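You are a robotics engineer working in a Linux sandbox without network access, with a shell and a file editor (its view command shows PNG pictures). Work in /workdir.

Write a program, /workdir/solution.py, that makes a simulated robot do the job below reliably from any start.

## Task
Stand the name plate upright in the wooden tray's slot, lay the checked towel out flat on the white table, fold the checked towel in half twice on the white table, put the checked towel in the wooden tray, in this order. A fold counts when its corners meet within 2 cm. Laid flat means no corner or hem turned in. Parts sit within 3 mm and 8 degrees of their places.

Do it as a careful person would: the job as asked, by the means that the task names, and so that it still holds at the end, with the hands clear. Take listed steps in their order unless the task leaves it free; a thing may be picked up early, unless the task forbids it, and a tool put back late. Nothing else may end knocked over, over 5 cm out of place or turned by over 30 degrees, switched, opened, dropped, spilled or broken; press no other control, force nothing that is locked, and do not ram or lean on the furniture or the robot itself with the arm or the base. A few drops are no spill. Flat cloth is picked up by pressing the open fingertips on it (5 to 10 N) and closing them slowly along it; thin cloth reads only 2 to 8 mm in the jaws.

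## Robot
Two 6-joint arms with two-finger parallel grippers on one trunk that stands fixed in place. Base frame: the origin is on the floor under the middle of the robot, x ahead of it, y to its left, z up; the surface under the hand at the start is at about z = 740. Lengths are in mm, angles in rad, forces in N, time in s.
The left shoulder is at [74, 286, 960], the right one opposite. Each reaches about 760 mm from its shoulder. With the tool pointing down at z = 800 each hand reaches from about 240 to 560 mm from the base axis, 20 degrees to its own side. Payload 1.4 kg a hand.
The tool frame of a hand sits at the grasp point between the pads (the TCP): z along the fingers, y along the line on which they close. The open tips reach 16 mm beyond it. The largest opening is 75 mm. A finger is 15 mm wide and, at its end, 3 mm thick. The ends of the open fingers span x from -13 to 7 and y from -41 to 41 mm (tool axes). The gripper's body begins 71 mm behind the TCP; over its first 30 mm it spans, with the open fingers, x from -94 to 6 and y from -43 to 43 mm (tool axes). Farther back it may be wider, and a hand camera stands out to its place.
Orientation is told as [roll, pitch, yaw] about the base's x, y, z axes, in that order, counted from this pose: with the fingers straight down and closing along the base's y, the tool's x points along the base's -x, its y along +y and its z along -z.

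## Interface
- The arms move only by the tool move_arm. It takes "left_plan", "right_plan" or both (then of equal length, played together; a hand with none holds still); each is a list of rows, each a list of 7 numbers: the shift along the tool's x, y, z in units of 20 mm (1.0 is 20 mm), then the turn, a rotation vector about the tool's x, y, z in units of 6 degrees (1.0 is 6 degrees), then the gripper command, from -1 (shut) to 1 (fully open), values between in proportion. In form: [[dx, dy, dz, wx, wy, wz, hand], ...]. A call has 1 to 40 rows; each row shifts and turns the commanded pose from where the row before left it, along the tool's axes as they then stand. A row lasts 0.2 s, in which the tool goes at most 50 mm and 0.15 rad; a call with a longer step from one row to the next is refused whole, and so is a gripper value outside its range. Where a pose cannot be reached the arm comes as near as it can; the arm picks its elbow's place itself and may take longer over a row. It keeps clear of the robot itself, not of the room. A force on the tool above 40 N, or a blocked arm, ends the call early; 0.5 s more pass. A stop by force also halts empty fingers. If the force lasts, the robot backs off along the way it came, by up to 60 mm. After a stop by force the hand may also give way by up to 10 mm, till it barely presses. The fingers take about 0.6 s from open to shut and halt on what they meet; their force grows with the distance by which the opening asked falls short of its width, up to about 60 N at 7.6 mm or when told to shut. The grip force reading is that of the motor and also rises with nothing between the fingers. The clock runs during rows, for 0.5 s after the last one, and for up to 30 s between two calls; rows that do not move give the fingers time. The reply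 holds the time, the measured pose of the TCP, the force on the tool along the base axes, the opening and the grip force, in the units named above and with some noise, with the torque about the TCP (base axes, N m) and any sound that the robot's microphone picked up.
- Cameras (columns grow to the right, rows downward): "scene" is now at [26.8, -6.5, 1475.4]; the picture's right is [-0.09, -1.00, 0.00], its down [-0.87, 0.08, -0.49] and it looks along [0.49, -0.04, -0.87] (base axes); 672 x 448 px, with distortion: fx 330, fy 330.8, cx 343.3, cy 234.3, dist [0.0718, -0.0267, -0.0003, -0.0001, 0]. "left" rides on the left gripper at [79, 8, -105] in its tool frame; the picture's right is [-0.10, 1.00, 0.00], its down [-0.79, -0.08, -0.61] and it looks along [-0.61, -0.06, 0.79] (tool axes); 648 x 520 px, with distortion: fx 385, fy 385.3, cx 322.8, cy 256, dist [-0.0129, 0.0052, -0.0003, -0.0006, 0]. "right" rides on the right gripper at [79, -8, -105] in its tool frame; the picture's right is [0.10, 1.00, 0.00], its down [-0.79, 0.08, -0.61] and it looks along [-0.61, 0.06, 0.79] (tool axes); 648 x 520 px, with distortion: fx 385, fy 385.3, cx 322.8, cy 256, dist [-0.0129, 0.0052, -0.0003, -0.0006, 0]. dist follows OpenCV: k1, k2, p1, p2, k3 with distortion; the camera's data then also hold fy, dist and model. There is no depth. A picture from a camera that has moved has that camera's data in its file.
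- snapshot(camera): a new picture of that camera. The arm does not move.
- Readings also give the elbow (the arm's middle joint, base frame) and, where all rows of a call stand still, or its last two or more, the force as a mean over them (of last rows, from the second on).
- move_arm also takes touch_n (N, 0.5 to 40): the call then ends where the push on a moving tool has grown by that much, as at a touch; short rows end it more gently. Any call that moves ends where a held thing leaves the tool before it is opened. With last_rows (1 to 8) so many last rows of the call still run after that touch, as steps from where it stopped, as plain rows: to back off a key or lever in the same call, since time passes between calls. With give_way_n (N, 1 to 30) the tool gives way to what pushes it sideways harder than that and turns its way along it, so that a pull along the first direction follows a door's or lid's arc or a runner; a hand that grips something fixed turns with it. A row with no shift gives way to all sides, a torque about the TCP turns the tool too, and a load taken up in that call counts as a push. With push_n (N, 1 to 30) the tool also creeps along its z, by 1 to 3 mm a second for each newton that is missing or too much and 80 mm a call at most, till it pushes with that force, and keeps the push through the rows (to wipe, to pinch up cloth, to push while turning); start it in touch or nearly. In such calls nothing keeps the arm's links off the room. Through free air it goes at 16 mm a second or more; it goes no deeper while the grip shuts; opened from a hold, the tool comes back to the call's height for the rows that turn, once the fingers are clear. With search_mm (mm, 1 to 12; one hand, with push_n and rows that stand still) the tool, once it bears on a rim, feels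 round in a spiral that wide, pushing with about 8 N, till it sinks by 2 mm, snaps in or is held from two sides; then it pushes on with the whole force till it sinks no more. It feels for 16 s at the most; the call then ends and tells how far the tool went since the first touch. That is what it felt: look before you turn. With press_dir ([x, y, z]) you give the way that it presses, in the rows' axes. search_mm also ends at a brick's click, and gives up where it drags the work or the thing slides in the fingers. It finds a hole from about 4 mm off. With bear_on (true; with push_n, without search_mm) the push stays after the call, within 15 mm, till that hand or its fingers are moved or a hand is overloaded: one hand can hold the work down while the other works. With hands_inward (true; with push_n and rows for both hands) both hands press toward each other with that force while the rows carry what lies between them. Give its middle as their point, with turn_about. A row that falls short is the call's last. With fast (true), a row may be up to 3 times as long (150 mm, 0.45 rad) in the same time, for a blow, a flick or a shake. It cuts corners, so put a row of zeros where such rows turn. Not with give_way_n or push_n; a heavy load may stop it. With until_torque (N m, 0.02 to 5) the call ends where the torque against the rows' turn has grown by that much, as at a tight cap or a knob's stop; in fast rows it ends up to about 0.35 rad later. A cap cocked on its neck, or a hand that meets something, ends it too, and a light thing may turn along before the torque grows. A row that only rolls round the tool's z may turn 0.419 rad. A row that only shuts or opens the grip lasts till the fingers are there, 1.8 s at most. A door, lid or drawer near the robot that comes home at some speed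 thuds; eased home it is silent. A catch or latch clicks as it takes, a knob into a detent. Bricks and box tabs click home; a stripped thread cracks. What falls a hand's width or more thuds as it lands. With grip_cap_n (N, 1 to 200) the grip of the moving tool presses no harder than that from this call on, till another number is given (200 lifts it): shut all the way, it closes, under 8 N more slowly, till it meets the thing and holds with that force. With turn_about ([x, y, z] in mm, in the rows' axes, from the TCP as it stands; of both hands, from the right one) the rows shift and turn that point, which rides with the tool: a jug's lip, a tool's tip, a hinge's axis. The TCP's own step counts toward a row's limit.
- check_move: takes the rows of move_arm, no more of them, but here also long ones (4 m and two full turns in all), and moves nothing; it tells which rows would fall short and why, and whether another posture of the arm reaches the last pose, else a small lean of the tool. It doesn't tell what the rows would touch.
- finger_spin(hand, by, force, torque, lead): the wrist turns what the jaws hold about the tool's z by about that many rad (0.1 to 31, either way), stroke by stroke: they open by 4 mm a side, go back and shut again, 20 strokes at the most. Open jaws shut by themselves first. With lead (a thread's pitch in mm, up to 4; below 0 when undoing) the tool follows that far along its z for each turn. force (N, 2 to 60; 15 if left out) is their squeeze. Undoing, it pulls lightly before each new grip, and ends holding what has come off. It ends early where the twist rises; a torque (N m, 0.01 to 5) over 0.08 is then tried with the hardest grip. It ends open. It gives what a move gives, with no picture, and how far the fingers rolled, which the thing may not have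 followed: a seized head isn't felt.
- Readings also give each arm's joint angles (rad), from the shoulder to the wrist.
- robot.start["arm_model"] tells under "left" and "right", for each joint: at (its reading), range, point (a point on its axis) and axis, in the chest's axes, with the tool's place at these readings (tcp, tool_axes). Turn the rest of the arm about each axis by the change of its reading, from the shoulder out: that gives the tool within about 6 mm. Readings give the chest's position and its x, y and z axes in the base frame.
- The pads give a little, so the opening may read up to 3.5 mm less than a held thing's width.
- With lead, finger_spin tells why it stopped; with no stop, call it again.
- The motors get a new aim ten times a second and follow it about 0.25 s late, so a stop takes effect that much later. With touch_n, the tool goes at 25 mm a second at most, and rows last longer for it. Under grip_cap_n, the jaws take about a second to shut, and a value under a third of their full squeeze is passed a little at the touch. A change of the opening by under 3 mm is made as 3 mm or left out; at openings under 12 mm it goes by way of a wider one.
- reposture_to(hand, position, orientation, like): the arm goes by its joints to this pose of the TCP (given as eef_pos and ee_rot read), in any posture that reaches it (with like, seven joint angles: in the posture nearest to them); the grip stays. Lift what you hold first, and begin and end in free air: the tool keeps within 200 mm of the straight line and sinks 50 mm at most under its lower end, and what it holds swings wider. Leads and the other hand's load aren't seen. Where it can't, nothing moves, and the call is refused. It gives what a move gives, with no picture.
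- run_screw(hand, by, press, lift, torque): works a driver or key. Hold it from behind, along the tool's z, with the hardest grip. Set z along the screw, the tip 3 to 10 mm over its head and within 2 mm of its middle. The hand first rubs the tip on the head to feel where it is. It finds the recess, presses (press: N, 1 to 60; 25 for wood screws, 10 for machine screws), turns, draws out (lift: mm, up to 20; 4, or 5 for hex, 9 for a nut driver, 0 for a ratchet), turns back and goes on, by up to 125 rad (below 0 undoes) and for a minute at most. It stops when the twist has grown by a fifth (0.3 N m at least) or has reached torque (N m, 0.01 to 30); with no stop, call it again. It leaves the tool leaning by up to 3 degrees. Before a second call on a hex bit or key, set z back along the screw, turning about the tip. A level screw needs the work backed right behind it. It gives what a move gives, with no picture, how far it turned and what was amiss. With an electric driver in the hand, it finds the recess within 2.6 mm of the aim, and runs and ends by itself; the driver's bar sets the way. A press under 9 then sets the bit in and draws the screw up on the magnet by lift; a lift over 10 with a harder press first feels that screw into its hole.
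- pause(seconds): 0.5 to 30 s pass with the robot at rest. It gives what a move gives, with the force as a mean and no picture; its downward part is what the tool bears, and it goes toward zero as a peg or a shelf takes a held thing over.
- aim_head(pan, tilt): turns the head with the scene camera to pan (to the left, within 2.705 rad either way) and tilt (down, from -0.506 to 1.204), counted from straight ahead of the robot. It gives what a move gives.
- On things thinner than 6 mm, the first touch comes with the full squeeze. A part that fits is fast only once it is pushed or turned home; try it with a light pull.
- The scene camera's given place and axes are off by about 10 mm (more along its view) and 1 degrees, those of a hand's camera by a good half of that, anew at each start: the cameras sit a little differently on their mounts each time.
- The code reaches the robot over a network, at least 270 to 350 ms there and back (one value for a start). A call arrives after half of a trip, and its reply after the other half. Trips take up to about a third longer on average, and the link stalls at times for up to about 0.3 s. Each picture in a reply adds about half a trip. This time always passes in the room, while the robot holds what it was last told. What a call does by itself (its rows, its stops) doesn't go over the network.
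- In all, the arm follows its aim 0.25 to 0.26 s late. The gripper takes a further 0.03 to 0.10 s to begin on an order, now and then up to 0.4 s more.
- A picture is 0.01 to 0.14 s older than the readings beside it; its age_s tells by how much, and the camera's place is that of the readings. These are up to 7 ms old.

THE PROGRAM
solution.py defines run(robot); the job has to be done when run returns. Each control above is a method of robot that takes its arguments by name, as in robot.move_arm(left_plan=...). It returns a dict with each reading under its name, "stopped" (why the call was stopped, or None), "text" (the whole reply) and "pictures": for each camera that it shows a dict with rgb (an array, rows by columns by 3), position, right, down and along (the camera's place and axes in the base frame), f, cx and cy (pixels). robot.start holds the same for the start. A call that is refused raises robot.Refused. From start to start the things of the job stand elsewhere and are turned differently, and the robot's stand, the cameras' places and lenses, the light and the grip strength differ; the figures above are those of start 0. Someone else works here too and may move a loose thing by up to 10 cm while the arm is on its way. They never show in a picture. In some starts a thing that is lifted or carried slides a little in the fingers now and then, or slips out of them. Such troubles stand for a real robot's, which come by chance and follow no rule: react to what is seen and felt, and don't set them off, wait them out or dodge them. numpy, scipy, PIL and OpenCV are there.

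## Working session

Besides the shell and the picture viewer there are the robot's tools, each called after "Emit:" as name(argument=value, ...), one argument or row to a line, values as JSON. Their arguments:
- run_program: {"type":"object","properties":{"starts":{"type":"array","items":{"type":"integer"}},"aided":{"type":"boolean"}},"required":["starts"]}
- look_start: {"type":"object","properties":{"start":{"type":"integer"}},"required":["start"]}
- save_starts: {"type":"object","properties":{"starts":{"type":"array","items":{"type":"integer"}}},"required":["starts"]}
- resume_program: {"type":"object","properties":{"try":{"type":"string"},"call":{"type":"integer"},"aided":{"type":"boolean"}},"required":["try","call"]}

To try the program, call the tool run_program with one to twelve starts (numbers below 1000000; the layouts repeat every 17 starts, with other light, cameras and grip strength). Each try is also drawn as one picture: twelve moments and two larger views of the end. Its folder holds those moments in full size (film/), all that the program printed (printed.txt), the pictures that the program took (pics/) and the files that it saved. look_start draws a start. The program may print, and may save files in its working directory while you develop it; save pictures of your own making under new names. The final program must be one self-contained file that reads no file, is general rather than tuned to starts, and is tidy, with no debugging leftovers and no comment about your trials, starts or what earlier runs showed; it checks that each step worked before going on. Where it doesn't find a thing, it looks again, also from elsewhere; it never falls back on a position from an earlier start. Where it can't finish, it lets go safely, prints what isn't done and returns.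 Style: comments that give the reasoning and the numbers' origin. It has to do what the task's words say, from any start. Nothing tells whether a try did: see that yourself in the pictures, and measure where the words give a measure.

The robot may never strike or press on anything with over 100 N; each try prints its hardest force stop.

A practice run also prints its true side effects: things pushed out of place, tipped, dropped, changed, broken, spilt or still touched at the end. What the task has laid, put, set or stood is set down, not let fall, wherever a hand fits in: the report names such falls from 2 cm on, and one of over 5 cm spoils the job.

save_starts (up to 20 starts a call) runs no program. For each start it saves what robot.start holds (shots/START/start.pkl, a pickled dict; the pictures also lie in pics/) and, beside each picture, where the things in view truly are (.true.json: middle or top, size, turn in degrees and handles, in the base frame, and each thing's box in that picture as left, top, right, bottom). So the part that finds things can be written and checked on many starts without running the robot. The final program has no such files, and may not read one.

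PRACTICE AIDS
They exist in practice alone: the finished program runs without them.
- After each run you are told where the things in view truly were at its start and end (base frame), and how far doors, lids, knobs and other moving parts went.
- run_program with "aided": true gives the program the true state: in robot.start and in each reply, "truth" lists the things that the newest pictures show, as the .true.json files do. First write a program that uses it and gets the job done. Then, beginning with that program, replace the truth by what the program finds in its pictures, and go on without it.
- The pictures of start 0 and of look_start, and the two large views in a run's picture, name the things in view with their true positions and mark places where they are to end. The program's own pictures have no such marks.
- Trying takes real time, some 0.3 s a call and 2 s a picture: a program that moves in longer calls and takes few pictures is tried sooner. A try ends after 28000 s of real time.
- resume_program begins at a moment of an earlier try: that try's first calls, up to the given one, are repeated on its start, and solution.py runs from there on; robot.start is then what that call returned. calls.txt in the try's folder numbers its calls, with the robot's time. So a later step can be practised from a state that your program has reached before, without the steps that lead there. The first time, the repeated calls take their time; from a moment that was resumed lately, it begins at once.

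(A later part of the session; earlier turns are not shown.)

```bash
cd /workdir; cat src/m_fold.py src/n_main.py
```

```text
# ---------------------------------------------------------------- steps 3 and 4: folding, and into the tray

FOLDED = {1: vec(437, 157), 2: vec(216, 165)}      # as measured: each fold's bend takes up a few mm
PLAY = {1: vec(20, 20), 2: vec(13, 18)}            # beyond this, the outline tells that the corners don't meet
HALF = FOLDED[1][1] / 2
LAYER = 1.15                        # the cloth's thickness, as felt
STACK = 2 * LAYER + 2               # a leaning fingertip on two layers: it touches with its edge
BITE = 39.0                         # less than two checks of cloth slide under the finger instead of rising
GAP = 11.0                          # the outer finger comes down this far beyond the hems
HOLD = vec(24, 31)                  # from the end and from the hems: corners over 30 mm from a grip droop and get tucked under
AIM = vec(11, 6)                    # along and across: what the soft arms fall short by as they lay the turned end down
RAISED = vec(1, 6)                  # the same for its checks, which show off their place while it is held 2 cm up
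FINGER = 2.7                        # its thickness, as it lies slanting
ENTRY_MM = 66.0                     # jaws that take in the lifted end, top and bottom
SHORT = 10                          # the turned end is laid down this much short, and then drawn taut
SKEW = 82                           # of the fingers to the towel's length, in degrees: the wrist's roll ends near 90


def upright(tip, yaw, lean=0.0, tilt=vec(0, 0, 0)):
    """The pose with the fingertips at tip; lean is in degrees, and tilt swings the fingertips along it by its length."""
    R = rot(np.cross(tilt, UP)) @ tool_down(yaw, np.radians(lean))
    return tip - TIP * R[:, 2], R


class End(namedtuple("End", "corner length width")):
    """An end of the towel, once folded: its open corner, and the directions along the towel and across it."""

    def at(self, length, width, height):
        return at_height(self.corner + length * self.length + width * self.width, TABLE_Z + height)

    def places(self, points):
        return (points - self.corner[:2]) @ vec(self.length, self.width)[:, :2].T

    def side_on(self, turn, dip, skew):
        """The axes of a hand that holds the open corner by its faces. Its fingers lie skew to the towel's length and dip
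        toward what was the underside; turn takes the end from lying through hanging (90) to lying turned over. In degrees."""
        turn, dip, skew = np.radians((turn, dip, skew))
        z, x = self.width * np.sin(skew) + self.length * np.cos(skew), self.length * np.sin(skew) - self.width * np.cos(skew)
        return rot(turn * np.cross(UP, self.length)) @ rot(dip * np.cross(UP, z)) @ np.c_[x, np.cross(z, x), z]


class Folding(ClothHands):
    """The first fold is made by lifting the towel by the fold line. A pinch doesn't take several layers surely, and
    layers that are pushed up into a tent shift by 12 mm unless a fold joins them. So from then on the hand on the
    tray's side holds the towel by its faces, and the other one lifts the edge for it."""

    def __init__(self, station):
        super().__init__(station)
        self.hand, self.helper, self.side = station.near, OTHER[station.near], SIDE[station.near]
        self.folds, self.creased = 0, False
        self.tents = self.stows = 0                # tries so far
        self.shift = vec(0, 0)    # from the scene camera's view to the helper's, in the middle of the table
        self.offset = np.zeros(3)  # from the helper's view to that of the other hand, as it lies side on
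        self.toward = 0.0         # the heading of the folded towel's length: its outline doesn't tell the two ends apart

    def run(self):
        """Looks, does the next step, and looks again. A fold that went wrong is undone by laying the towel out anew."""
        restarts = 0
        for _ in range(30):
            try:
                if self.folds == 0:
                    self.first_fold(Flattening(self.station).run())
                    continue
                top = self.look()
                if self.folds == 2 and self.stowed(top):
                    return
                if self.body.now["time"] > PATIENCE + 400:        # folding and stowing take about 350 s
                    break
                frame = self.packet(top)
                if frame is None:
                    self.folds, restarts = 0, restarts + 1
                    if restarts > 2:
                        break
                elif self.folds == 1:
                    if self.place_strip(frame):
                        self.second_fold(frame) if self.creased else self.crease(frame, top)
                elif self.turn_packet(frame):
                    self.stow(top, frame)
            except Lost:
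                self.put_down()
        raise Trouble("the towel is not in the tray" if self.folds == 2 else "the towel is not folded twice")

    def packet(self, top):
        """The folded towel's frame, with x along its length; None if its size is wrong. Folded once it shows
        44 red checks in one piece, unless a ridge draws a corner back."""
        sheets = top.sheets()
        if not sheets or (self.folds == 1 and len(sheets[0].members) < 38):
            return None
        frame, size = sheets[0].outline()
        if size[0] < size[1]:
            frame, size = frame + (0, 0, np.pi / 2), size[::-1]
        frame[2] = self.toward + wrap(frame[2] - self.toward, np.pi)
        return frame if (np.abs(size - FOLDED[self.folds]) < PLAY[self.folds]).all() else None

    def slide(self, frame, goal, places, width):
        """Moves the towel from frame to goal under fingertips that press on these places of it. Cloth
        holds better on cloth than on the table, so the layers stay as they are."""
        body, ways = self.body, {}
        steps = [frame + s * (goal - frame) for s in np.linspace(0, 1, 7)]
        for hand, place in places.items():
            ahead = self.azimuth(hand, out_of(steps[3], place))
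            yaw = ahead - steps[3][2] + (0 if width else wrap(steps[3][2] + np.pi / 2 - ahead, np.pi))
            ways[hand] = [body.arm[hand].reach(at_height(out_of(step, place), TABLE_Z + 3), yaw + step[2], 0.0, True, 40)
                          for step in steps]
            if not all(ways[hand]):
                raise OutOfReach
        pressed = {h: [self.pressed(h, *pose, 6) for pose in way] for h, way in ways.items()}
        self.hover({h: way[0] for h, way in ways.items()}, 45, opening(width))
        body.move({h: [(way[0][0] + 12 * UP, way[0][1]), pressed[h][0]] for h, way in ways.items()}, step=9, rest=1)
        if width:                # it takes both fingertips to turn the towel with one hand
            self.level(places)
        body.move({h: [(p, R @ way[0][1].T @ body.aim(h)[1]) for p, R in way] for h, way in pressed.items()}, step=12)
        body.move({h: (way[-1][0] + 60 * UP, way[-1][1]) for h, way in ways.items()}, step=14)
        self.toward = frame[2] + 0.7 * (goal[2] - frame[2])       # the fingertips slip by about a quarter of the turn

    def take_edge(self, pose, out, layers, bite, give, heel=0.0):
        """pose: where the helper's inner finger pins all layers. The outer one comes along the table and pushes their edges
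        up against it, into a tent. Till they have all begun to rise, the hand rolls so that this finger stays down.
        The outer finger's friction bends the arm by give, which is made up for; heel, in degrees, puts more load on
        the inner one. Returns how far the pin skidded."""
        body, hand, wide, (p, axes) = self.body, self.helper, bite + GAP, pose

        def roll(width):
            return rot(np.arcsin(layers * LAYER / (max(width, bite) + 3)) * np.cross(UP, out))

        def at(height):
            return {hand: jaw_pose(p + TIP * axes[:, 2] + height * UP, roll(wide) @ axes, out, wide)}

        body.move(at(25), step=15, grip=opening(wide), rest=1)
        self.press(at(0), 2.5)
        aim, R = body.aim(hand)
        pin, R = aim - jaw_pose(np.zeros(3), R, out, wide)[0], rot(np.radians(heel) * np.cross(out, UP)) @ roll(wide).T @ R
        stroke = [(*jaw_pose(pin - give * out, roll(width) @ R, out, width), opening(width)) for width in np.r_[wide:3:-5, 0, 0, 0]]
        if body.play({hand: stroke}):
            body.jaws([hand], -1.0, rows=2)
        if body.width(hand) < 0.5:
            raise Lost
        self.holds[hand] = heading(-out) - yaw_of(axes)
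        return body.tip(hand) - p - TIP * axes[:, 2] - 3 * out

    def lay_edge(self, pose, out):
        """Lets go of a tent at that pose. Only the outer finger moves, and the cloth springs after it."""
        body, hand, (p, R) = self.body, self.helper, pose
        body.move({hand: pose}, step=10, rest=1)
        body.play({hand: [(*jaw_pose(p + TIP * R[:, 2], R, out, width), opening(width + body.width(hand)))
                          for width in (0, 5, 10, 15, 20, 24, 24)]})
        self.holds.pop(hand, None)
        body.move({hand: (body.aim(hand)[0] - 45 * R[:, 2] + 15 * UP, R)}, step=12)

    def feel(self, p, R):
        """Side on, the hand lies up to 10 mm higher or lower than reckoned. So it bears on the bare table with its lower
        finger, at the pose that would put that finger's inner face there. Returns how much higher it has to aim."""
        # The arm is stiff in this posture, so it goes the whole way only if nothing has held it back.
        for way in ((45, 30, 18, 9, 2, -4, -9), (-PRESS,)):
            self.body.move({self.hand: [(p + height * UP, R) for height in way]}, step=25, rest=2)
            height = (self.body.pose(self.hand)[0] - p)[2]
            if height > way[-1] + 5:
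                break
        return height - FINGER

    def slip_off(self, out):
        """Lets go with the fingers lying along the cloth: the upper one lifts, and the lower one draws out from under it."""
        body, hand, stroke = self.body, self.hand, []
        p, R = body.aim(hand)
        for width, back in ((6, 0), (12, 0), (12, 0), (12, 8), (12, 16), (12, 24), (12, 32), (12, 40)):
            axes = rot(np.radians(0.3 * back) * np.cross(out, UP)) @ R         # steeper, or the wrist would meet the stand
            stroke.append((*jaw_pose(p + TIP * R[:, 2] + back * (out + 0.25 * UP), axes, UP, width), opening(width + 3)))
        self.holds.pop(hand, None)
        body.play({hand: stroke})
        body.move({hand: (stroke[-1][0] + vec(0, 40 * self.side, 70), stroke[-1][1])}, step=20)

    def slip_under(self, way):
        """The lower finger goes under the lifted towel. If its tip meets the table it jams, and tries again higher up."""
        for higher in (0, 5):
            if not self.body.move({self.hand: [(p + higher * UP, R) for p, R in way]}, step=10, rest=1):
                return
        raise Lost

    def pat(self, spots, layers):
        """The helper presses a ridge flat at these spots, with its fingertips in line with it."""
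        body, hand, way = self.body, self.helper, []
        for spot in spots:
            if self.within_reach({hand: spot}):
                p, R = self.pinch_pose(hand, spot)
                way += [(p + (layers * LAYER + height) * UP, R) for height in (24, -12, -12, 24)]
        if way:
            self.hover({hand: way[0]}, 25, opening(32))
            body.move({hand: way + [(way[-1][0] + 25 * UP, way[-1][1])]}, step=12)

    # ---- the first fold

    def first_fold(self, sheet):
        """The hands lift the towel by its middle line. The corners then miss by twice the pinch's error, so each hand
        aims by the stripes that its own camera sees. It pinches 66 mm in: nearer to the hem, the pleat rucks it."""
        body, spots = self.body, line_spots(sheet, TOWEL[1] / 2, 66)
        inked = np.diff(sheet.pattern(vec((10, TOWEL[1] / 2 - 10), (10, TOWEL[1] / 2 + 10))))[0] * CHECK / 2
        shifts, views = self.match(spots, sheet.top)
        for hand in HANDS:
            spot = shifted(spots[hand], shifts[hand])
            frame, sides = np.r_[spot.point, spot.closing], np.sort(np.sin(spot.inward - spot.closing) * vec(-10, 50))
            flanks = vec(*(views[hand].stripe(frame, (x - 40, sides[0]), (x + 40, sides[1])) - inked for x in (-45, 45)))
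            off = np.angle(np.exp(1j * np.pi * flanks / CHECK).sum()) * CHECK / np.pi
            spots[hand] = shifted(spot, off * along(spot.closing)[:2])
        self.pinch(spots, 2.5)
        span = norm(body.tip("left") - body.tip("right")) + 12
        self.lay_doubled(TOWEL[1] / 2, span, 1, max(self.room()[0] + 195, 480), -self.side * 60)
        self.folds, self.toward, self.creased = 1, -self.side * np.pi / 2, False

    def crease(self, frame, top):
        """A fold that isn't pressed stands up by a check, and that flange would kink in the second fold."""
        spots = [Spot(out_of(frame, (x, self.side * (FOLDED[1][1] / 2 - 9))), frame[2], frame[2] + self.side * np.pi / 2)
                 for x in np.linspace(-180, 180, 6)]
        self.shift = self.match({self.helper: spots[2]}, top)[0][self.helper]
        self.pat([shifted(spot, self.shift) for spot in spots], 2)
        self.creased = True

    # ---- the second fold

    def place_strip(self, frame):
        """Brings the end on the tray's side to where both hands reach it all the way over. Returns whether it is there already."""
        (near, right), (_, left) = self.station.table
        heading_ = -self.side * np.radians(102)
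        corner = vec(max(394, near + 105), -self.side * min(10, (left if self.side < 0 else -right) - 452), heading_)
        goal = np.r_[out_of(corner, FOLDED[1] / 2 * (1, self.side)), heading_]
        if np.abs((frame - goal) / (18, 22, 0.07)).max() < 1:
            return True
        self.slide(frame, goal, {self.hand: (-135, 0), self.helper: (115, 0)}, 0)

    def corner(self, view, end, outward, closed, reach, grazing=False):
        """Where the open or the closed corner shows, along and across that end, which faces along the towel's length
        (outward = 1) or against it."""
        width, side = FOLDED[1][1] * closed, self.side * (1 if closed else -1)
        frame = np.r_[end.at(0, width, 0)[:2], heading(end.length)]
        box = view.extent(frame, *np.sort([vec(-45, -45) - reach / 2, vec(8, 8) + reach] * vec(outward, side), 0), grazing)
        if box is None:
            raise Lost
        return vec(box[int(outward > 0), 0], self.side * box[int(side > 0), 1] + width)

    def sight(self, end):
        """Each hand finds the open corner with its own camera. The one that lies side on sees it at a grazing
        angle, where its height matters, so it looks with a fingertip on the table."""
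        body, hand, helper = self.body, self.hand, self.helper
        self.hover({helper: self.helper_pose(end, end.at(20, 40, 70))}, 0, opening(42))
        seen = self.corner(self.look_from(helper), end, -1, False, 30)
        end, self.offset = end._replace(corner=end.at(*seen, 0)), np.zeros(3)
< truncated lines 248-257 >
...    return end

    def far_end(self, end):
        """The end that stays on the table, as the scene camera sees it near where it is expected, and a red check
        on it. The outline tells the corner to a check; the pattern tells it better."""
        top = self.look_from("scene")
        reds = top.reds()
        sheets = top.sheets(reds[(np.abs(end.places(reds) - (-60, HALF)) < 130).all(1)])
        if not sheets or len(sheets[0].members) < 5:
            raise Lost
        frames = sheets[0].frames(sheets[0].on_cloth)
        check = frames[np.linalg.norm(end.places(frames[:, :2]) - (-70, 60), axis=1).argmin()]
        check[2] = heading(end.length) + wrap(check[2] - heading(end.length), np.pi / 2)
        end = End(end.corner, along(check[2]), along(check[2] + self.side * np.pi / 2))
        seen = into(check, end.at(*self.corner(top, end, 1, False, 50), 0))
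        return end._replace(corner=at_height(out_of(check, (np.floor(seen / CHECK) + 0.5) * CHECK), 0)), check[:2]

    def overlap(self, end, check):
        """How far the upper half lies off that end, along and across, by its red checks next to the fingers. Both
        sides have an even number of checks, so they belong one check off the lower ones."""
        places = end.places(self.look_from("scene").reds())
        places = places[((places > (-100, 0)) & (places < (-55, 110))).all(1)]
        phases = np.pi * (places - end.places(check) + CHECK - RAISED) / CHECK
        return np.angle(np.exp(1j * phases).sum(0)) * CHECK / np.pi

    def helper_pose(self, end, tip, tilt=0, lean=0):
        """The helper's pose with its jaws closing along the towel's length. It leans away from the robot, and tilts
        away from its shoulder, as wished or as far as its reach needs."""
        grid = cells((0, -3), (15, 6)).reshape(-1, 2) * 5
        for angle, leaning in grid[np.argsort(((grid - (tilt, lean)) ** 2) @ (1 if tilt else 99, 2), kind="stable")]:
            pose = upright(tip, heading(end.width), leaning, -np.radians(angle) * end.length)
            spare = 0 if tilt else 45 * UP - 40 * end.length        # to come down from above with the jaws open
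            if all(self.body.arm[self.helper].fits(pose[0] + off, pose[1], 0.12) for off in (0, spare)):
                return pose
        raise OutOfReach

    def hand_pose(self, end, tip, turn, skew=SKEW, width=4, dip=35):
        """The pose of the hand that holds the faces, with its lower fingertip at tip. Near the table it dips,
        for its body's sake."""
        grid = cells((-6, -3), (7, 8)).reshape(-1, 2) * 3
        cos = np.cos(np.radians(turn))
        for more, askew in grid[np.argsort((grid ** 2) @ (1, 2), kind="stable")]:
            R = end.side_on(turn, dip * np.sign(cos) * abs(cos) ** 0.6 + more, skew + askew)
            pose = jaw_pose(tip + self.offset * (1, 1, max(cos, 0)), R, UP, width * abs(cos))
            if self.body.arm[self.hand].fits(*pose, 0.12):
                return pose
        raise OutOfReach

    def lying(self, end, length, width, height, gap=ENTRY_MM, skew=70):
        """The same before the turn. The flatter the finger, the less it pushes the hems; the wider the jaws, the flatter it can lie."""
        return self.hand_pose(end, end.at(length, width, height), 0, skew, gap, 35 - 9 * gap / ENTRY_MM)

    def second_fold(self, frame):
        """Both hands turn one end over onto the other. No open corner hangs free meanwhile: one that
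        does gets tucked under as it lands."""
        end = End(at_height(out_of(frame, -FOLDED[1] / 2 * (1, self.side)) + self.shift, 0),
                  along(frame[2]), along(frame[2] + self.side * np.pi / 2))
        try:
            end, holds = self.take_end(self.sight(end))
        except Lost:
            if self.hand in self.holds:
                self.slip_off(-end.width)
            raise
        self.land(self.turn_over(end, holds))

    def take_end(self, end):
        """The helper lifts the end near its open side, and the other hand slips a finger into the arch that this makes.
        Then the helper lets go, and takes the closed side in a tent. Returns the end, and both grips' places on it."""
        body, hand, helper = self.body, self.hand, self.helper
        p, R = self.helper_pose(end, end.at(BITE, 58, STACK), lean=-10)
        skid = self.take_edge((p, R), -end.length, 2, BITE, 14) @ end.length
        p, end = p + skid * end.length, end._replace(corner=end.at(skid, 0, 0))
        body.move({helper: (p + 62 * UP + 14 * end.length, R)}, step=10)
        # The arch is highest 70 mm from the end.
        self.slip_under([self.lying(end, 70, width, height) for width, height in ((-30, 16), (-24, 7), (38, 7))])
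        self.lay_edge((p + 36 * UP + 4 * end.length, R), -end.length)
        self.hover({helper: self.helper_pose(end, end.at(20, 145, 60))}, 0, opening(42))
        body.move({hand: self.lying(end, *HOLD, 6, ENTRY_MM, SKEW)}, step=8)       # going outward, it irons the lower layer
        closing = np.r_[ENTRY_MM - 8:0:-8, 0, 0, 0]
        if body.play({hand: [(*self.lying(end, *HOLD, 7, width + 3, SKEW), opening(width)) for width in closing]}):
            body.jaws([hand], -1.0, rows=3)
        self.holds[hand] = 0.0
        if body.width(hand) < 0.5:
            raise Lost
        end = end._replace(corner=end.at(-3, 12, 0))         # the arch has drawn the hems in
        hold = end.places((body.tip(hand) - self.offset)[:2])
        bite = BITE + 5                                      # the fold stiffens this side
        tent = self.corner(self.look_from(helper), end, -1, True, 24) + (bite, -33)
        pose = self.helper_pose(end, end.at(*tent, STACK))
        body.move({helper: (pose[0] + 50 * UP, pose[1])}, step=20)
        self.tents += 1
        self.take_edge(pose, -end.length, 2, bite, 14, heel=(1.3, 0.4)[self.tents % 2])     # if it slid under the pin, more of it
        return end, {hand: hold, helper: tent}

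    def carry_end(self, end, holds, way, step):
        """way: how far along the towel the open corner's hold is, its height, by how much it is turned, and the helper's tilt."""
        body, goals, (hold, tent) = self.body, {self.hand: [], self.helper: []}, holds.values()
        for length, height, turn, tilt in way:
            foot = (tent - hold)[0] * along(np.radians(turn))        # what is farther from the end hangs lower
            goals[self.hand].append(self.hand_pose(end, end.at(length, hold[1], height), turn))
            goals[self.helper].append(self.helper_pose(end, end.at(length + foot[0], tent[1] - 3, height - foot[1]), tilt))
        if body.move(goals, step=step):
            raise Lost

    def turn_over(self, end, holds):
        """The hands don't reach across the whole length, so they first drag the other end toward them. It then stays
        where the scene camera sees it, and the checks of both halves tell how to bring the corners together. Once
        the upper half lies, it would only drag the lower one along; so it is peeled off and laid anew. Returns the other end."""
        inset, shift = holds[self.hand][0], at_height(self.shift, 0)
        half, raised = FOLDED[1][0] / 2 - inset, [(inset - 110, 225, 72, 40)]
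        # A little above the diagonal on which the upper half would hang straight down.
        way = [(-inset - SHORT - s * half, 14 + s ** 0.7 * (half - 6), 180 - 92 * s ** 0.6, 45 - 10 * (s > 0.2))
               for s in (1.1, 0.8, 0.6, 0.42, 0.27, 0.15, 0.06, 0)]
        self.carry_end(end, holds, [(inset, 28, 12, 5), (inset - 8, 80, 38, 15)], 10)
        self.carry_end(end, holds, [(inset - 50, 165, 58, 30)] + raised, 16)
        lower, aim = end._replace(corner=end.at(190, 0, 0) - shift), AIM
        for last in (False, False, True):
            lower, check = self.far_end(lower)
            goal = lower._replace(corner=lower.at(*aim, 0) + shift)
            self.carry_end(goal, holds, way, 13)
            miss = self.overlap(lower, check)
            if last or norm(miss) < 6:              # twice the error of that measure
                break
            aim = AIM + np.clip(aim - miss - AIM, -18, 18)
            self.carry_end(goal, holds, way[-2::-1], 13)
            self.carry_end(end, holds, raised, 16)
        self.folds = 2
        self.carry_end(goal, holds, [(-inset, 14, 180, 45)], 8)
        return goal

    def land(self, end):
        """The tent's outer half is left folded back. The helper strokes it out while the other hand still holds on."""
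        body, hand, helper = self.body, self.hand, self.helper
        foot = at_height(body.aim(helper)[0] + TIP * body.aim(helper)[1][:, 2], TABLE_Z + STACK + 6)
        self.lay_edge(self.helper_pose(end, foot, 45), -end.length)
        p, R = self.helper_pose(end, foot)
        body.move({helper: (p + 35 * UP - 14 * end.length, R)}, step=14, grip=-1.0)
        body.move({helper: [(p + up * UP + on * end.length, R) for on, up in ((-14, 2), (24, 2), (24, -14), (24, 45))]}, step=8)
        self.slip_off(-unit(body.aim(hand)[1][:, 2] * (1, 1, 0)))
        self.toward = heading(end.length)

    # ---- into the tray

    def turn_packet(self, frame):
        """Turns the closed side toward the tray, with room for a hand between the two and for the other hand's
        finger before the second fold. Returns whether the towel lies so already."""
        beside = HALF + max(TRAY_HALF[1] - self.side * self.station.tray[1] + 125, -20)
        goal = vec(max(402, self.room()[0] + 150), -self.side * beside, 0.0)
        if np.abs((frame - goal) / (20, 25, 0.1)).max() < 1:
            return True
        goal[2] = frame[2] - np.clip(1.15 * frame[2], -2, 2)
        # Behind the middle, both fingertips go away from the closed side. Toward it they would push the top layer into a ridge.
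        self.slide(frame, goal, {self.nearer_hand(frame + goal): (-38, 0)}, 70)

    def stow(self, top, frame):
        """The helper lifts the second fold a little. The other hand slips a finger under the closed side, takes it by its
        faces and draws the towel in over the rim, low down: layers that hang free fan out."""
        body, tray, hand, helper, side = self.body, self.station.tray, self.hand, self.helper, self.side
        edge = np.r_[out_of(frame, (0, side * HALF)), frame[2] + side * np.pi / 2]
        shifts, views = self.match({hand: Spot(edge[:2], edge[2], frame[2])}, top)
        edge[:2] += shifts[hand]
        box = views[hand].extent(edge, (-50, -35), (30, 35))
        if box is None:
            raise Lost
        middle, out, ahead = np.r_[out_of(edge, (box[1, 0], 0)), 0], along(edge[2]), along(frame[2])

        # The fingers also point 40 degrees away from the robot, or they wouldn't reach the farthest tray.
        lying = rot(side * np.radians(20) * UP) @ rot(np.radians(50) * np.cross(UP, out)) @ tool_down(frame[2], np.radians(15))

        def pose(point, z, steeper=0, width=0.0):
            """With the lower fingertip at that place."""
            return jaw_pose(at_height(point, z + height), rot(np.radians(steeper) * np.cross(out, UP)) @ lying, -out, width)

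        deep, beyond, bite, height = 30, 20, 30, 0.0
        entry, hold = middle - deep * out - 16 * ahead, middle - deep * out + beyond * ahead
        self.hover({hand: pose(entry + (deep + 30) * out, TABLE_Z, 0, OPEN_MM)}, 45, 1.0)
        height = self.feel(*pose(entry + (deep + 30) * out, TABLE_Z, 0, OPEN_MM))
        body.move({hand: [pose(entry + (deep + back) * out, TABLE_Z + z, 0, OPEN_MM) for back, z in ((30, 20), (80, 45))]}, step=20)
        nose = np.r_[(middle - FOLDED[2][0] / 2 * ahead - 35 * out)[:2], frame[2] + np.pi]
        self.hover({helper: upright(at_height(out_of(nose, (-12, 0)), TABLE_Z), nose[2] - side * np.pi / 2, 20)}, 45, 1.0)
        box = self.look_from(helper).extent(nose, (-50, -25), (30, 25))
        if box is None:
            raise Lost
        p, R = upright(at_height(out_of(nose, (box[1, 0] - bite, 0)), TABLE_Z + STACK + 2 * LAYER + 1), nose[2] - side * np.pi / 2, 30)
        self.take_edge((p, R), -ahead, 4, bite, 4)
        body.move({helper: (p + 85 * UP + 22 * ahead, R)}, step=10)
        self.slip_under([pose(point, TABLE_Z + 7, 0, OPEN_MM) for point in (entry + (deep + 22) * out, entry, hold)])
        self.lay_edge((p + 3 * UP + 4 * ahead, R), -ahead)
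        self.station.park([helper])
        if body.play({hand: [(*pose(hold, TABLE_Z + 7, 0, width + 4), opening(width)) for width in np.r_[66:0:-9, 0, 0, 0]]}):
            body.jaws([hand], -1.0, rows=3)
        place, z, steeper = hold[:2], TABLE_Z + 6, 0
        self.stows += 1
        if body.width(hand) > (2.45 if self.stows < 3 else 1.5):      # four layers read 2.9 mm or more, two up to 2.2
            way = [out_of(tray, (beyond - 5, side * y)) for y in (-TRAY_HALF[1] - 80, -60, 0, HALF - deep - 7, HALF - deep + 8)]
            place, z, steeper = way[4], TRAY_FLOOR + 10, 20
            body.move({hand: [pose(hold, TABLE_Z + 25), pose(way[0], RIM_Z + 30)]}, step=14)
            body.move({hand: [pose(way[1], RIM_Z + 30, 5), pose(way[2], RIM_Z + 30, 10), pose(way[3], RIM_Z, 15),
                              pose(place, z, steeper)]}, step=11)
        # The lower finger draws out along the tray's floor and rises before it meets the wall.
        body.play({hand: [(*pose(place + (back * out - 0.6 * up * ahead)[:2], z + up, steeper, width), opening(width + 4))
                          for width, back, up in ((8, 0, 0), (16, 0, 0), (24, 0, 0), (24, 6, 3), (24, 12, 7), (24, 18, 12),
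                                                  (24, 24, 20), (24, 30, 35), (24, 36, 60))]})
        body.move({hand: (body.aim(hand)[0] + vec(-40, 0, 60), body.aim(hand)[1])}, step=20)

    def stowed(self, top):
        """A quarter of the folded towel's top is red, of which about 7000 mm2 show."""
        inside, outside = reds_in_tray(top.view, self.station.tray)
        return inside > 3500 and outside < 400 and not top.cloth.any()


# ---------------------------------------------------------------- the job

STEPS = ("stand the name plate in the tray's slot", "lay the towel out flat", "fold it once", "fold it again", "put it in the tray")


def run(robot):
    station, folding = Station(robot), None
    try:
        station.survey()
        PlateWork(station).run()
        folding = Folding(station)
        station.feel_table()
        folding.run()
        print("Done: the name plate stands in the slot, and the towel lies in the tray, folded twice.")
    except Exception as trouble:        # whatever it was, the hands must not be left holding or pressing
        done = 0 if folding is None else 1 + folding.folds + (folding.folds > 0)
        print(f"Not done: {', '.join(STEPS[done:])} ({trouble!r}).")
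        try:
            if folding is not None:
                folding.put_down()
            station.park()
        except (Lost, Trouble, robot.Refused):
            station.body.jaws(HANDS, 1.0)
```

View /workdir/runs/152_start3012/film.png

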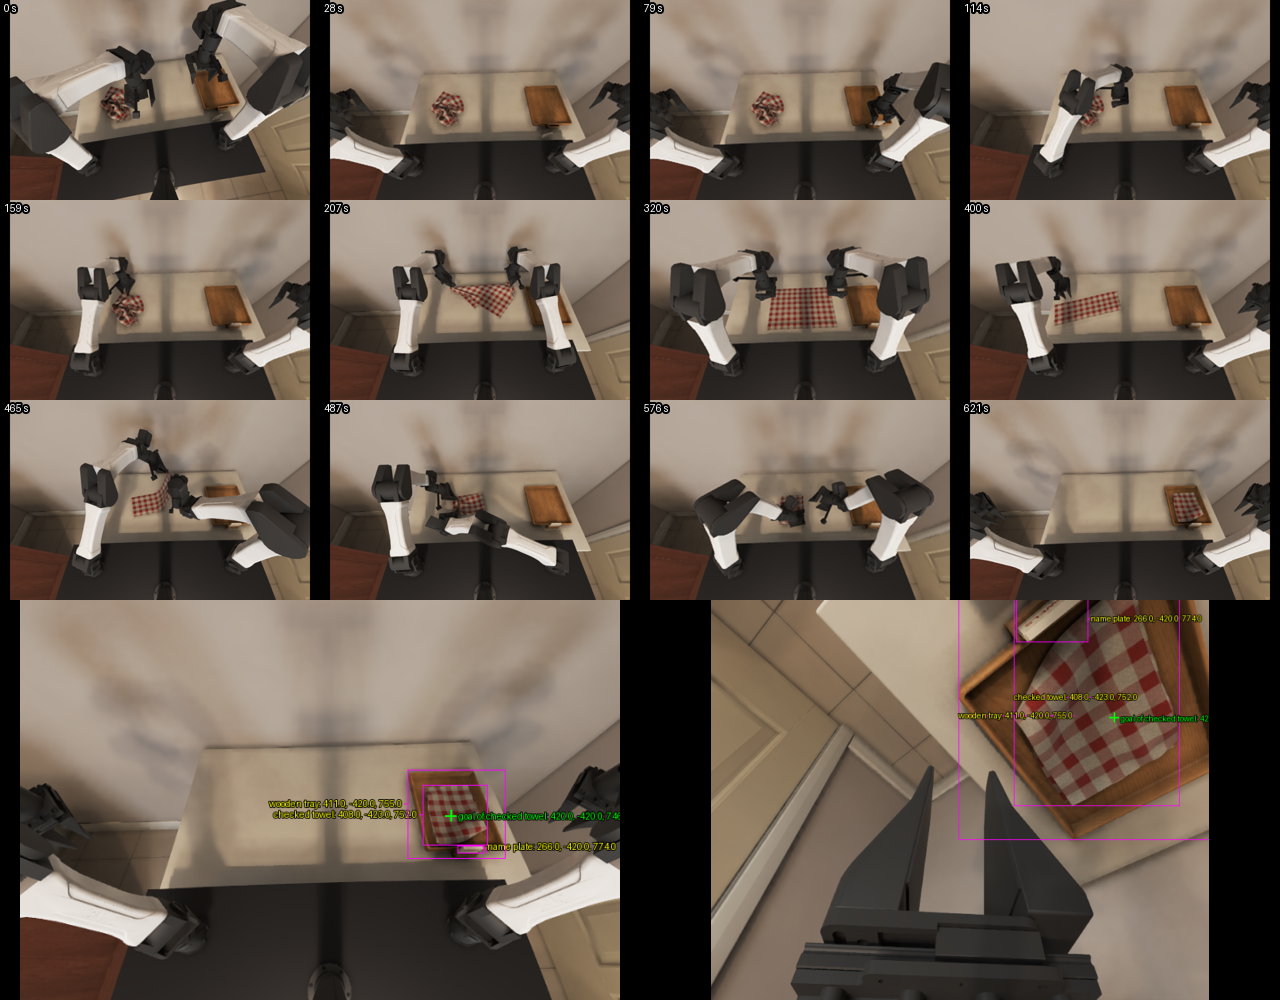

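```bash
cd /workdir; cat src/k_cloth.py; sed -n 244,260p src/m_fold.py
```

```text
# ---------------------------------------------------------------- handling cloth

PINCH_MM = 44.0          # narrower jaws raise too low a pleat to hold
HEM_GRIP = vec(14, 32)   # from the side and from the held hem: the sides then hang straight
LOW_Z = TABLE_Z + 15     # fingertips at the end of a lay-down
STRIP_Z = TABLE_Z + 45   # down to here the strip of cloth beyond the fingers hangs free
WIDE_SPAN = 260.0        # two grippers that face each other need this much

# Where to pinch, the heading along which the jaws are to close, and the heading toward the towel's middle.
Spot = namedtuple("Spot", "point closing inward")


class Lost(Exception):
    """The towel isn't in the hand, or not where it was seen: look again."""


class OutOfReach(Lost):
    """No pose of the hand gets to that spot."""


def both(angle):
    """A direction for the left hand and its mirror image for the right one."""
    return {hand: SIDE[hand] * np.radians(angle) for hand in HANDS}


def yaw_of(R):
    return heading(R[:, 1]) - np.pi / 2


def jaw_pose(tip, R, out, width):
    """The pose in which one of two fingertips, that far apart, is at tip, and the other one lies toward out."""
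    return tip + width / 2 * R[:, 1] * np.sign(R[:, 1] @ out) - TIP * R[:, 2], R


def shifted(spot, shift):
    return spot._replace(point=spot.point + shift)


def by_hand(spots):
    return dict(zip(HANDS, sorted(spots, key=lambda spot: -spot.point[1])))


def line_spots(sheet, v, inset):
    """The two grips on the line that lies v mm from the hem 0-1; their jaws close across it, toward a larger v."""
    frames = sheet.frames(vec((inset, v), (TOWEL[0] - inset, v)))
    return by_hand(Spot(frame[:2], frame[2] + np.pi / 2, frame[2] + turn) for frame, turn in zip(frames, (0, np.pi)))


def glide(start, end, high, low):
    """The way of a lay-down. It sinks at 45 degrees and then levels out, so that the hand outruns the cloth it pays out."""
    return [np.r_[start + s * (end - start), low + (high - low) * (1 - s) ** 1.4] for s in np.linspace(0, 1, 8)]


class ClothHands:
    """Pinches, stretches and lays down. The towel is stiff and keeps its creases. So the jaws close along
    its threads (a slanting crease turns a corner in), each hand turns with the cloth it holds, and cloth is
    always laid down trailing, which draws it flat."""

    def __init__(self, station):
        self.station, self.body = station, station.body
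        self.holds = station.holds
        self.doubted = False       # whether the last match failed
        for arm in self.body.arm.values():
            arm.floor = self.floor

    def floor(self, points):
        """The height of the table, the tray, the name plate or the robot's stand, with some room round them."""
        stand = (points[..., 0] < 170) & (np.abs(points[..., 1]) < 420)
        points = into(self.station.tray, points)
        tray, plate = (np.abs(points) < TRAY_HALF + 25).all(-1), (np.abs(points - (BOX_X, 0)) < (55, 75)).all(-1)
        return np.select([stand, plate, tray], [895, RIM_Z + 35, RIM_Z], TABLE_Z)

    def look(self):
        return self.station.look_at_table(self.holds)

    def look_from(self, hand):
        return Top(self.body.look(hand), self.station.table, self.station.tray)

    def room(self, half=TOWEL[0] / 2 + 40, wish=0.0):
        """The table's near and far x, and the y nearest to wish that has that much free table on both sides."""
        (near, right), (far, left) = self.station.table
        rim = out_of(self.station.tray, TRAY_HALF * SQUARE)[:, 1]
        right, left = (right, rim.min()) if self.station.near == "left" else (rim.max(), left)
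        spare = min(half, (left - right) / 2)
        return near, far, float(np.clip(wish, right + spare, left - spare))

    def nearer_hand(self, point):
        return "left" if point[1] > 0 else "right"

    def azimuth(self, hand, point):
        return heading(point - self.body.arm[hand].base[:2])

    def pinch_pose(self, hand, spot, slew=20):
        """Of the two yaws that close the jaws that way, the one whose camera looks at the cloth, if the arm allows."""
        low, high = self.station.table
        wish = heading(along(spot.inward) + 0.3 * along(self.azimuth(hand, spot.point) - SIDE[hand] * 0.5))
        yaw = wish + wrap(spot.closing + np.pi / 2 - wish, np.pi)
        if ((spot.point > low + 10) & (spot.point < high - 60)).all():
            for turn, off in ((0, 10), (np.pi, 10), (0, slew), (np.pi, slew)):
                pose = self.body.arm[hand].reach(at_height(spot.point, TABLE_Z), yaw + turn, 0.0, True, off)
                if pose is not None:
                    return pose
        raise OutOfReach

    def within_reach(self, spots):
        try:
            return all([self.pinch_pose(hand, spot) for hand, spot in spots.items()])
        except OutOfReach:
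            return False

    def hover(self, poses, height, grip):
        self.body.move({h: (p + height * UP, R) for h, (p, R) in poses.items()}, by_joints=True, grip=grip)
        self.body.settle(poses)

    def peer(self, spots, height):
        """Each hand's own view of its spot from that height; backing off keeps the spot between the fingers."""
        poses = {}
        for hand, spot in spots.items():
            p, R = self.pinch_pose(hand, spot, 60)
            p, arm = p + height * UP, self.body.arm[hand]
            back = p - 0.6 * (height - 30) * along(yaw_of(R))
            poses[hand] = (back, R) if arm.fits(back, R, 0.05) else (p, R) if arm.fits(p, R, 0.03) else (
                arm.reach(at_height(spot.point, TABLE_Z + height), yaw_of(R)))
            if poses[hand] is None:
                raise OutOfReach
        self.hover(poses, 0, 1.0)
        return {hand: self.look_from(hand) for hand in spots}

    def match(self, spots, top):
        """The scene camera is off by up to 20 mm, half the pattern's period. So each hand looks for the
        towel's outline from high up, and then for the checks round its spot. Returns the shifts and the close views."""
        shifts = dict.fromkeys(spots, vec(0, 0))
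        for height, radius, reach in ((150, 240, 36), (30, 70, 14)):
            views = self.peer({h: shifted(spot, shifts[h]) for h, spot in spots.items()}, height)
            for hand, close in views.items():
                shifts[hand], likeness = top.offset(close, spots[hand].point, shifts[hand], radius, reach)
                # Views that agree score 0.85 or more. If a second look finds no better, the towel hasn't been moved.
                if likeness < (0.6 if self.doubted else 0.76):
                    self.doubted = True
                    raise Lost
        self.doubted = False
        return shifts, views

    def take(self, spots, top):
        shifts = self.match(spots, top)[0]
        self.pinch({hand: shifted(spot, shifts[hand]) for hand, spot in spots.items()})

    def pressed(self, hand, p, R, less=0.0):
        """The aim that presses the fingertips down at that pose. The arm is the softer the farther it reaches. Fingertips
        that lie beyond the wrist would skid outward as it gives way, by about a fifth of that overhang."""
        arm = self.body.arm[hand]
        out = (p - arm.base) * (1, 1, 0)
        joints = arm.joints(p, R)
        if joints is None:
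            raise OutOfReach
        overhang = (p + TIP * R[:, 2] - arm.points(joints)[2]) @ unit(out)
        return p - (PRESS - less + 0.06 * max(norm(out) - 420, -60)) * UP - 0.2 * max(overhang, 0) * unit(out), R

    def level(self, hands):
        """Half a degree of roll puts all the load on one fingertip, which then only drags the cloth. The
        torque (0.15 N m or more) tells which one, so each hand rolls till it turns round."""
        body, sides = self.body, dict.fromkeys(hands, 0)
        for _ in range(5):
            goals = {}
            for hand, before in list(sides.items()):
                p, R = body.aim(hand)
                axis = unit(np.cross(UP, R[:, 1]))
                torque = axis @ body.now[hand + "_moment"]
                sides[hand] = side = np.sign(torque) * (abs(torque) > 0.08)
                if side:
                    axes = rot(np.radians(0.45 if side == -before else 0.9) * side * axis) @ R
                    goals[hand] = p + TIP * (R - axes)[:, 2], axes
                if side in (0, -before):
                    del sides[hand]
            if goals:
                body.move(goals, rest=int(bool(sides)))
            if not sides:
                return

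    def press(self, poses, tolerance):
        """Presses the open fingertips down at these poses. The joints' friction sets them off by some mm; if that is
        too much, they try once more. Across the line on which they close, half as much again is allowed."""
        body, misses = self.body, dict.fromkeys(poses, np.zeros(3))
        for _ in range(2):
            aims = {h: (p - misses[h], R) for h, (p, R) in poses.items()}
            body.move({h: [(p + 12 * UP, R), (p + 3 * UP, R), self.pressed(h, p, R)] for h, (p, R) in aims.items()}, step=10, rest=1)
            misses = {h: np.clip(body.tip(h) - p - TIP * R[:, 2], -10, 10) * (1, 1, 0) for h, (p, R) in poses.items()}
            if all(max(abs(miss @ poses[h][1][:, 1]), norm(miss) / 1.5) < tolerance for h, miss in misses.items()):
                break
        self.level(poses)

    def pinch(self, spots, tolerance=8):
        """Presses the open fingertips on the cloth and closes them along it."""
        body = self.body
        poses = {hand: self.pinch_pose(hand, spot, 30) for hand, spot in spots.items()}
        self.hover(poses, np.clip(min(body.tip(hand)[2] for hand in spots) - TABLE_Z - 8, 22, 55), opening(PINCH_MM))
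        self.press(poses, tolerance)
        if body.jaws(poses, -1.0, rows=5):
            body.jaws(poses, -1.0, rows=2)          # a pleat that gives way can end the call early
        body.move({h: (p + 16 * UP, R) for h, (p, R) in poses.items()}, step=14)
        for hand, (_, R) in poses.items():
            if body.width(hand) > 0.5:
                self.holds[hand] = spots[hand].inward - yaw_of(R)
        if any(hand not in self.holds for hand in spots):
            raise Lost

    def inward(self, hand):
        return yaw_of(self.body.aim(hand)[1]) + self.holds[hand]

    def carry(self, ways, step=30):
        """ways: for each hand a list of places for its fingertips, each with the heading that its cloth is to have there."""
        goals = {}
        for hand, way in ways.items():
            goals[hand] = [self.body.arm[hand].hold(tip, inward - self.holds[hand]) for tip, inward in way]
            if any(pose is None for pose in goals[hand]):
                raise Lost
        stopped = self.body.move(goals, step=step, by_joints=True)
        if stopped or any(self.body.width(hand) < 0.3 for hand in ways):
            raise Lost

    def carry_pair(self, way, span, inward):
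        self.carry({h: [(middle + vec(0, SIDE[h] * span / 2, 0), inward[h]) for middle in way] for h in HANDS}, 25)

    def stretch(self, middle, most, inward):
        """Lifts the towel, turns it square to the robot and moves the hands apart till it holds them back; returns that span."""
        body, ways = self.body, {}
        left, right = (body.tip(hand) for hand in HANDS)
        span, turn = min(max(norm(left - right) - 15, WIDE_SPAN), most - 8), heading(left - right) - np.pi / 2
        for hand in HANDS:
            ways[hand] = [(s * middle + (1 - s) * (left + right) / 2 + SIDE[hand] * span / 2 * along(np.pi / 2 + share * turn),
                           self.inward(hand) if share == 1 else inward[hand] + share * turn) for s, share in ((0.25, 1), (0.65, 0.5), (1, 0))]
        self.carry(ways)
        while True:
            lag = sum(SIDE[h] * (body.aim(h)[0] - body.pose(h)[0])[1] for h in HANDS)
            if lag > 12 or span >= most:
                return span - np.clip(lag - 6, 0, 20)
            span = min(span + 22, most)
            self.carry_pair([middle], span, inward)

    def release(self, slides):
        """The fingertips open while they press on the table: that spreads the pleat again. Sliding
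        meanwhile, they spread it to that side only."""
        body, lands, strokes, ups = self.body, {}, {}, {}
        for hand, slide in slides.items():
            p, R = body.aim(hand)
            p, R = body.arm[hand].reach(at_height(p + TIP * R[:, 2] + slide, TABLE_Z), yaw_of(R), 0.0, True, 40) or (p + slide, R)
            del self.holds[hand]
            down = self.pressed(hand, p, R, 6)[0]
            lands[hand], ups[hand] = [(p - slide + 8 * UP, R), (down - slide, R)], (p + 60 * UP, R)
            strokes[hand] = [(down - max(1 - s, 0) * slide, R, opening(min(s + 0.2, 1) * (PINCH_MM + 8)))
                             for s in np.linspace(0, 1.2, 7)]
        body.move(lands, step=9)
        body.play(strokes)
        body.move(ups, step=15)

    def let_go(self, hands):
        self.release(dict.fromkeys(hands, np.zeros(3)))

    def put_down(self):
        """Lowers whatever the hands still hold to the table and lets go; empty hands rise clear of it."""
        body = self.body
        for hand in HANDS:
            if body.width(hand) < 0.3:
                self.holds.pop(hand, None)
        tips = {hand: body.tip(hand) for hand in self.holds}
        if any(tip[2] > STRIP_Z + 15 for tip in tips.values()):
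            near, _, y = self.room()
            shift = vec(max(near + 140, 400), y, 0) - np.mean(list(tips.values()), 0)
            for hand, tip in tips.items():
                tips[hand] = [body.arm[hand].hold(at_height(tip + shift, z), yaw_of(body.aim(hand)[1]))
                              for z in (max(tip[2], 1000), STRIP_Z)]
            body.move({hand: way for hand, way in tips.items() if all(way)}, step=25, by_joints=True)
        if self.holds:
            self.let_go(list(self.holds))
        low = {hand: body.pose(hand) for hand in HANDS if body.tip(hand)[2] < STRIP_Z}
        if low:
            self.hover(low, 50, 1.0)

    def lay_doubled(self, hanging, span, way, end, aside=0.0):
        """Both hands lift the towel by the line they hold and lay it down, going away from the robot (way = 1) or toward it,
        with that line at x = end. The part that leads ends underneath. The hems first brush along the table, which sweeps them back."""
        y = self.room(wish=aside)[2]
        span = self.stretch(vec(450, y, TABLE_Z + hanging + 25), span, both(-90))
        course = [vec(max(end - way * (hanging + back), 240), y, TABLE_Z + hanging - down) for back, down in ((80, -15), (80, 12), (25, 24))]
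        course += [course[-1] + s * vec(way * (hanging + 25), 0, -s ** 0.25 * (hanging - 84)) for s in (0.25, 0.5, 0.75, 1)]
        self.carry_pair(course, span, both(-90))
        self.topple(vec(way, 0, 0))

    def topple(self, out):
        """Lets go just above the table and tips the pleat outward. Pressed down upright, its foot would take a second crease."""
        body, strokes = self.body, {}
        for hand in self.holds:
            p, R = body.aim(hand)
            strokes[hand] = [(*(body.arm[hand].hold(p + TIP * R[:, 2] + push * out + up * UP, yaw_of(R)) or (p, R)), opening(width))
                             for width, push, up in ((11, 4, 0), (19, 8, 0), (27, 16, 0), (35, 26, 0), (35, 32, 0), (35, 38, 0),
                                                     (35, 38, 0), (35, 36, 20), (35, 30, 40), (35, 20, 60))]
        self.holds.clear()
        body.play(strokes)
        body, hand, helper = self.body, self.hand, self.helper
        self.hover({helper: self.helper_pose(end, end.at(20, 40, 70))}, 0, opening(42))
        seen = self.corner(self.look_from(helper), end, -1, False, 30)
        end, self.offset = end._replace(corner=end.at(*seen, 0)), np.zeros(3)
        beside, (p, R) = self.lying(end, -16, -28, 0), self.helper_pose(end, end.at(BITE, 58, STACK), lean=-10)
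        self.hover({hand: beside, helper: (p - 65 * UP, R)}, 110, opening(ENTRY_MM))        # its way leads over the name plate
        height, view = self.feel(*beside), body.look(hand)
        view.p = view.p - height * UP
        body.move({hand: (beside[0] + (height + 28) * UP, beside[1])}, step=15)
        view = Top(view, self.station.table, self.station.tray)
        self.offset = end.at(*self.corner(view, end, -1, False, 30, grazing=True), height) - end.at(0, 0, 0)
        if np.abs(seen).max() > 34 or norm(self.offset) > 30:
            raise Lost
        return end

    def far_end(self, end):
        """The end that stays on the table, as the scene camera sees it near where it is expected, and a red check
```

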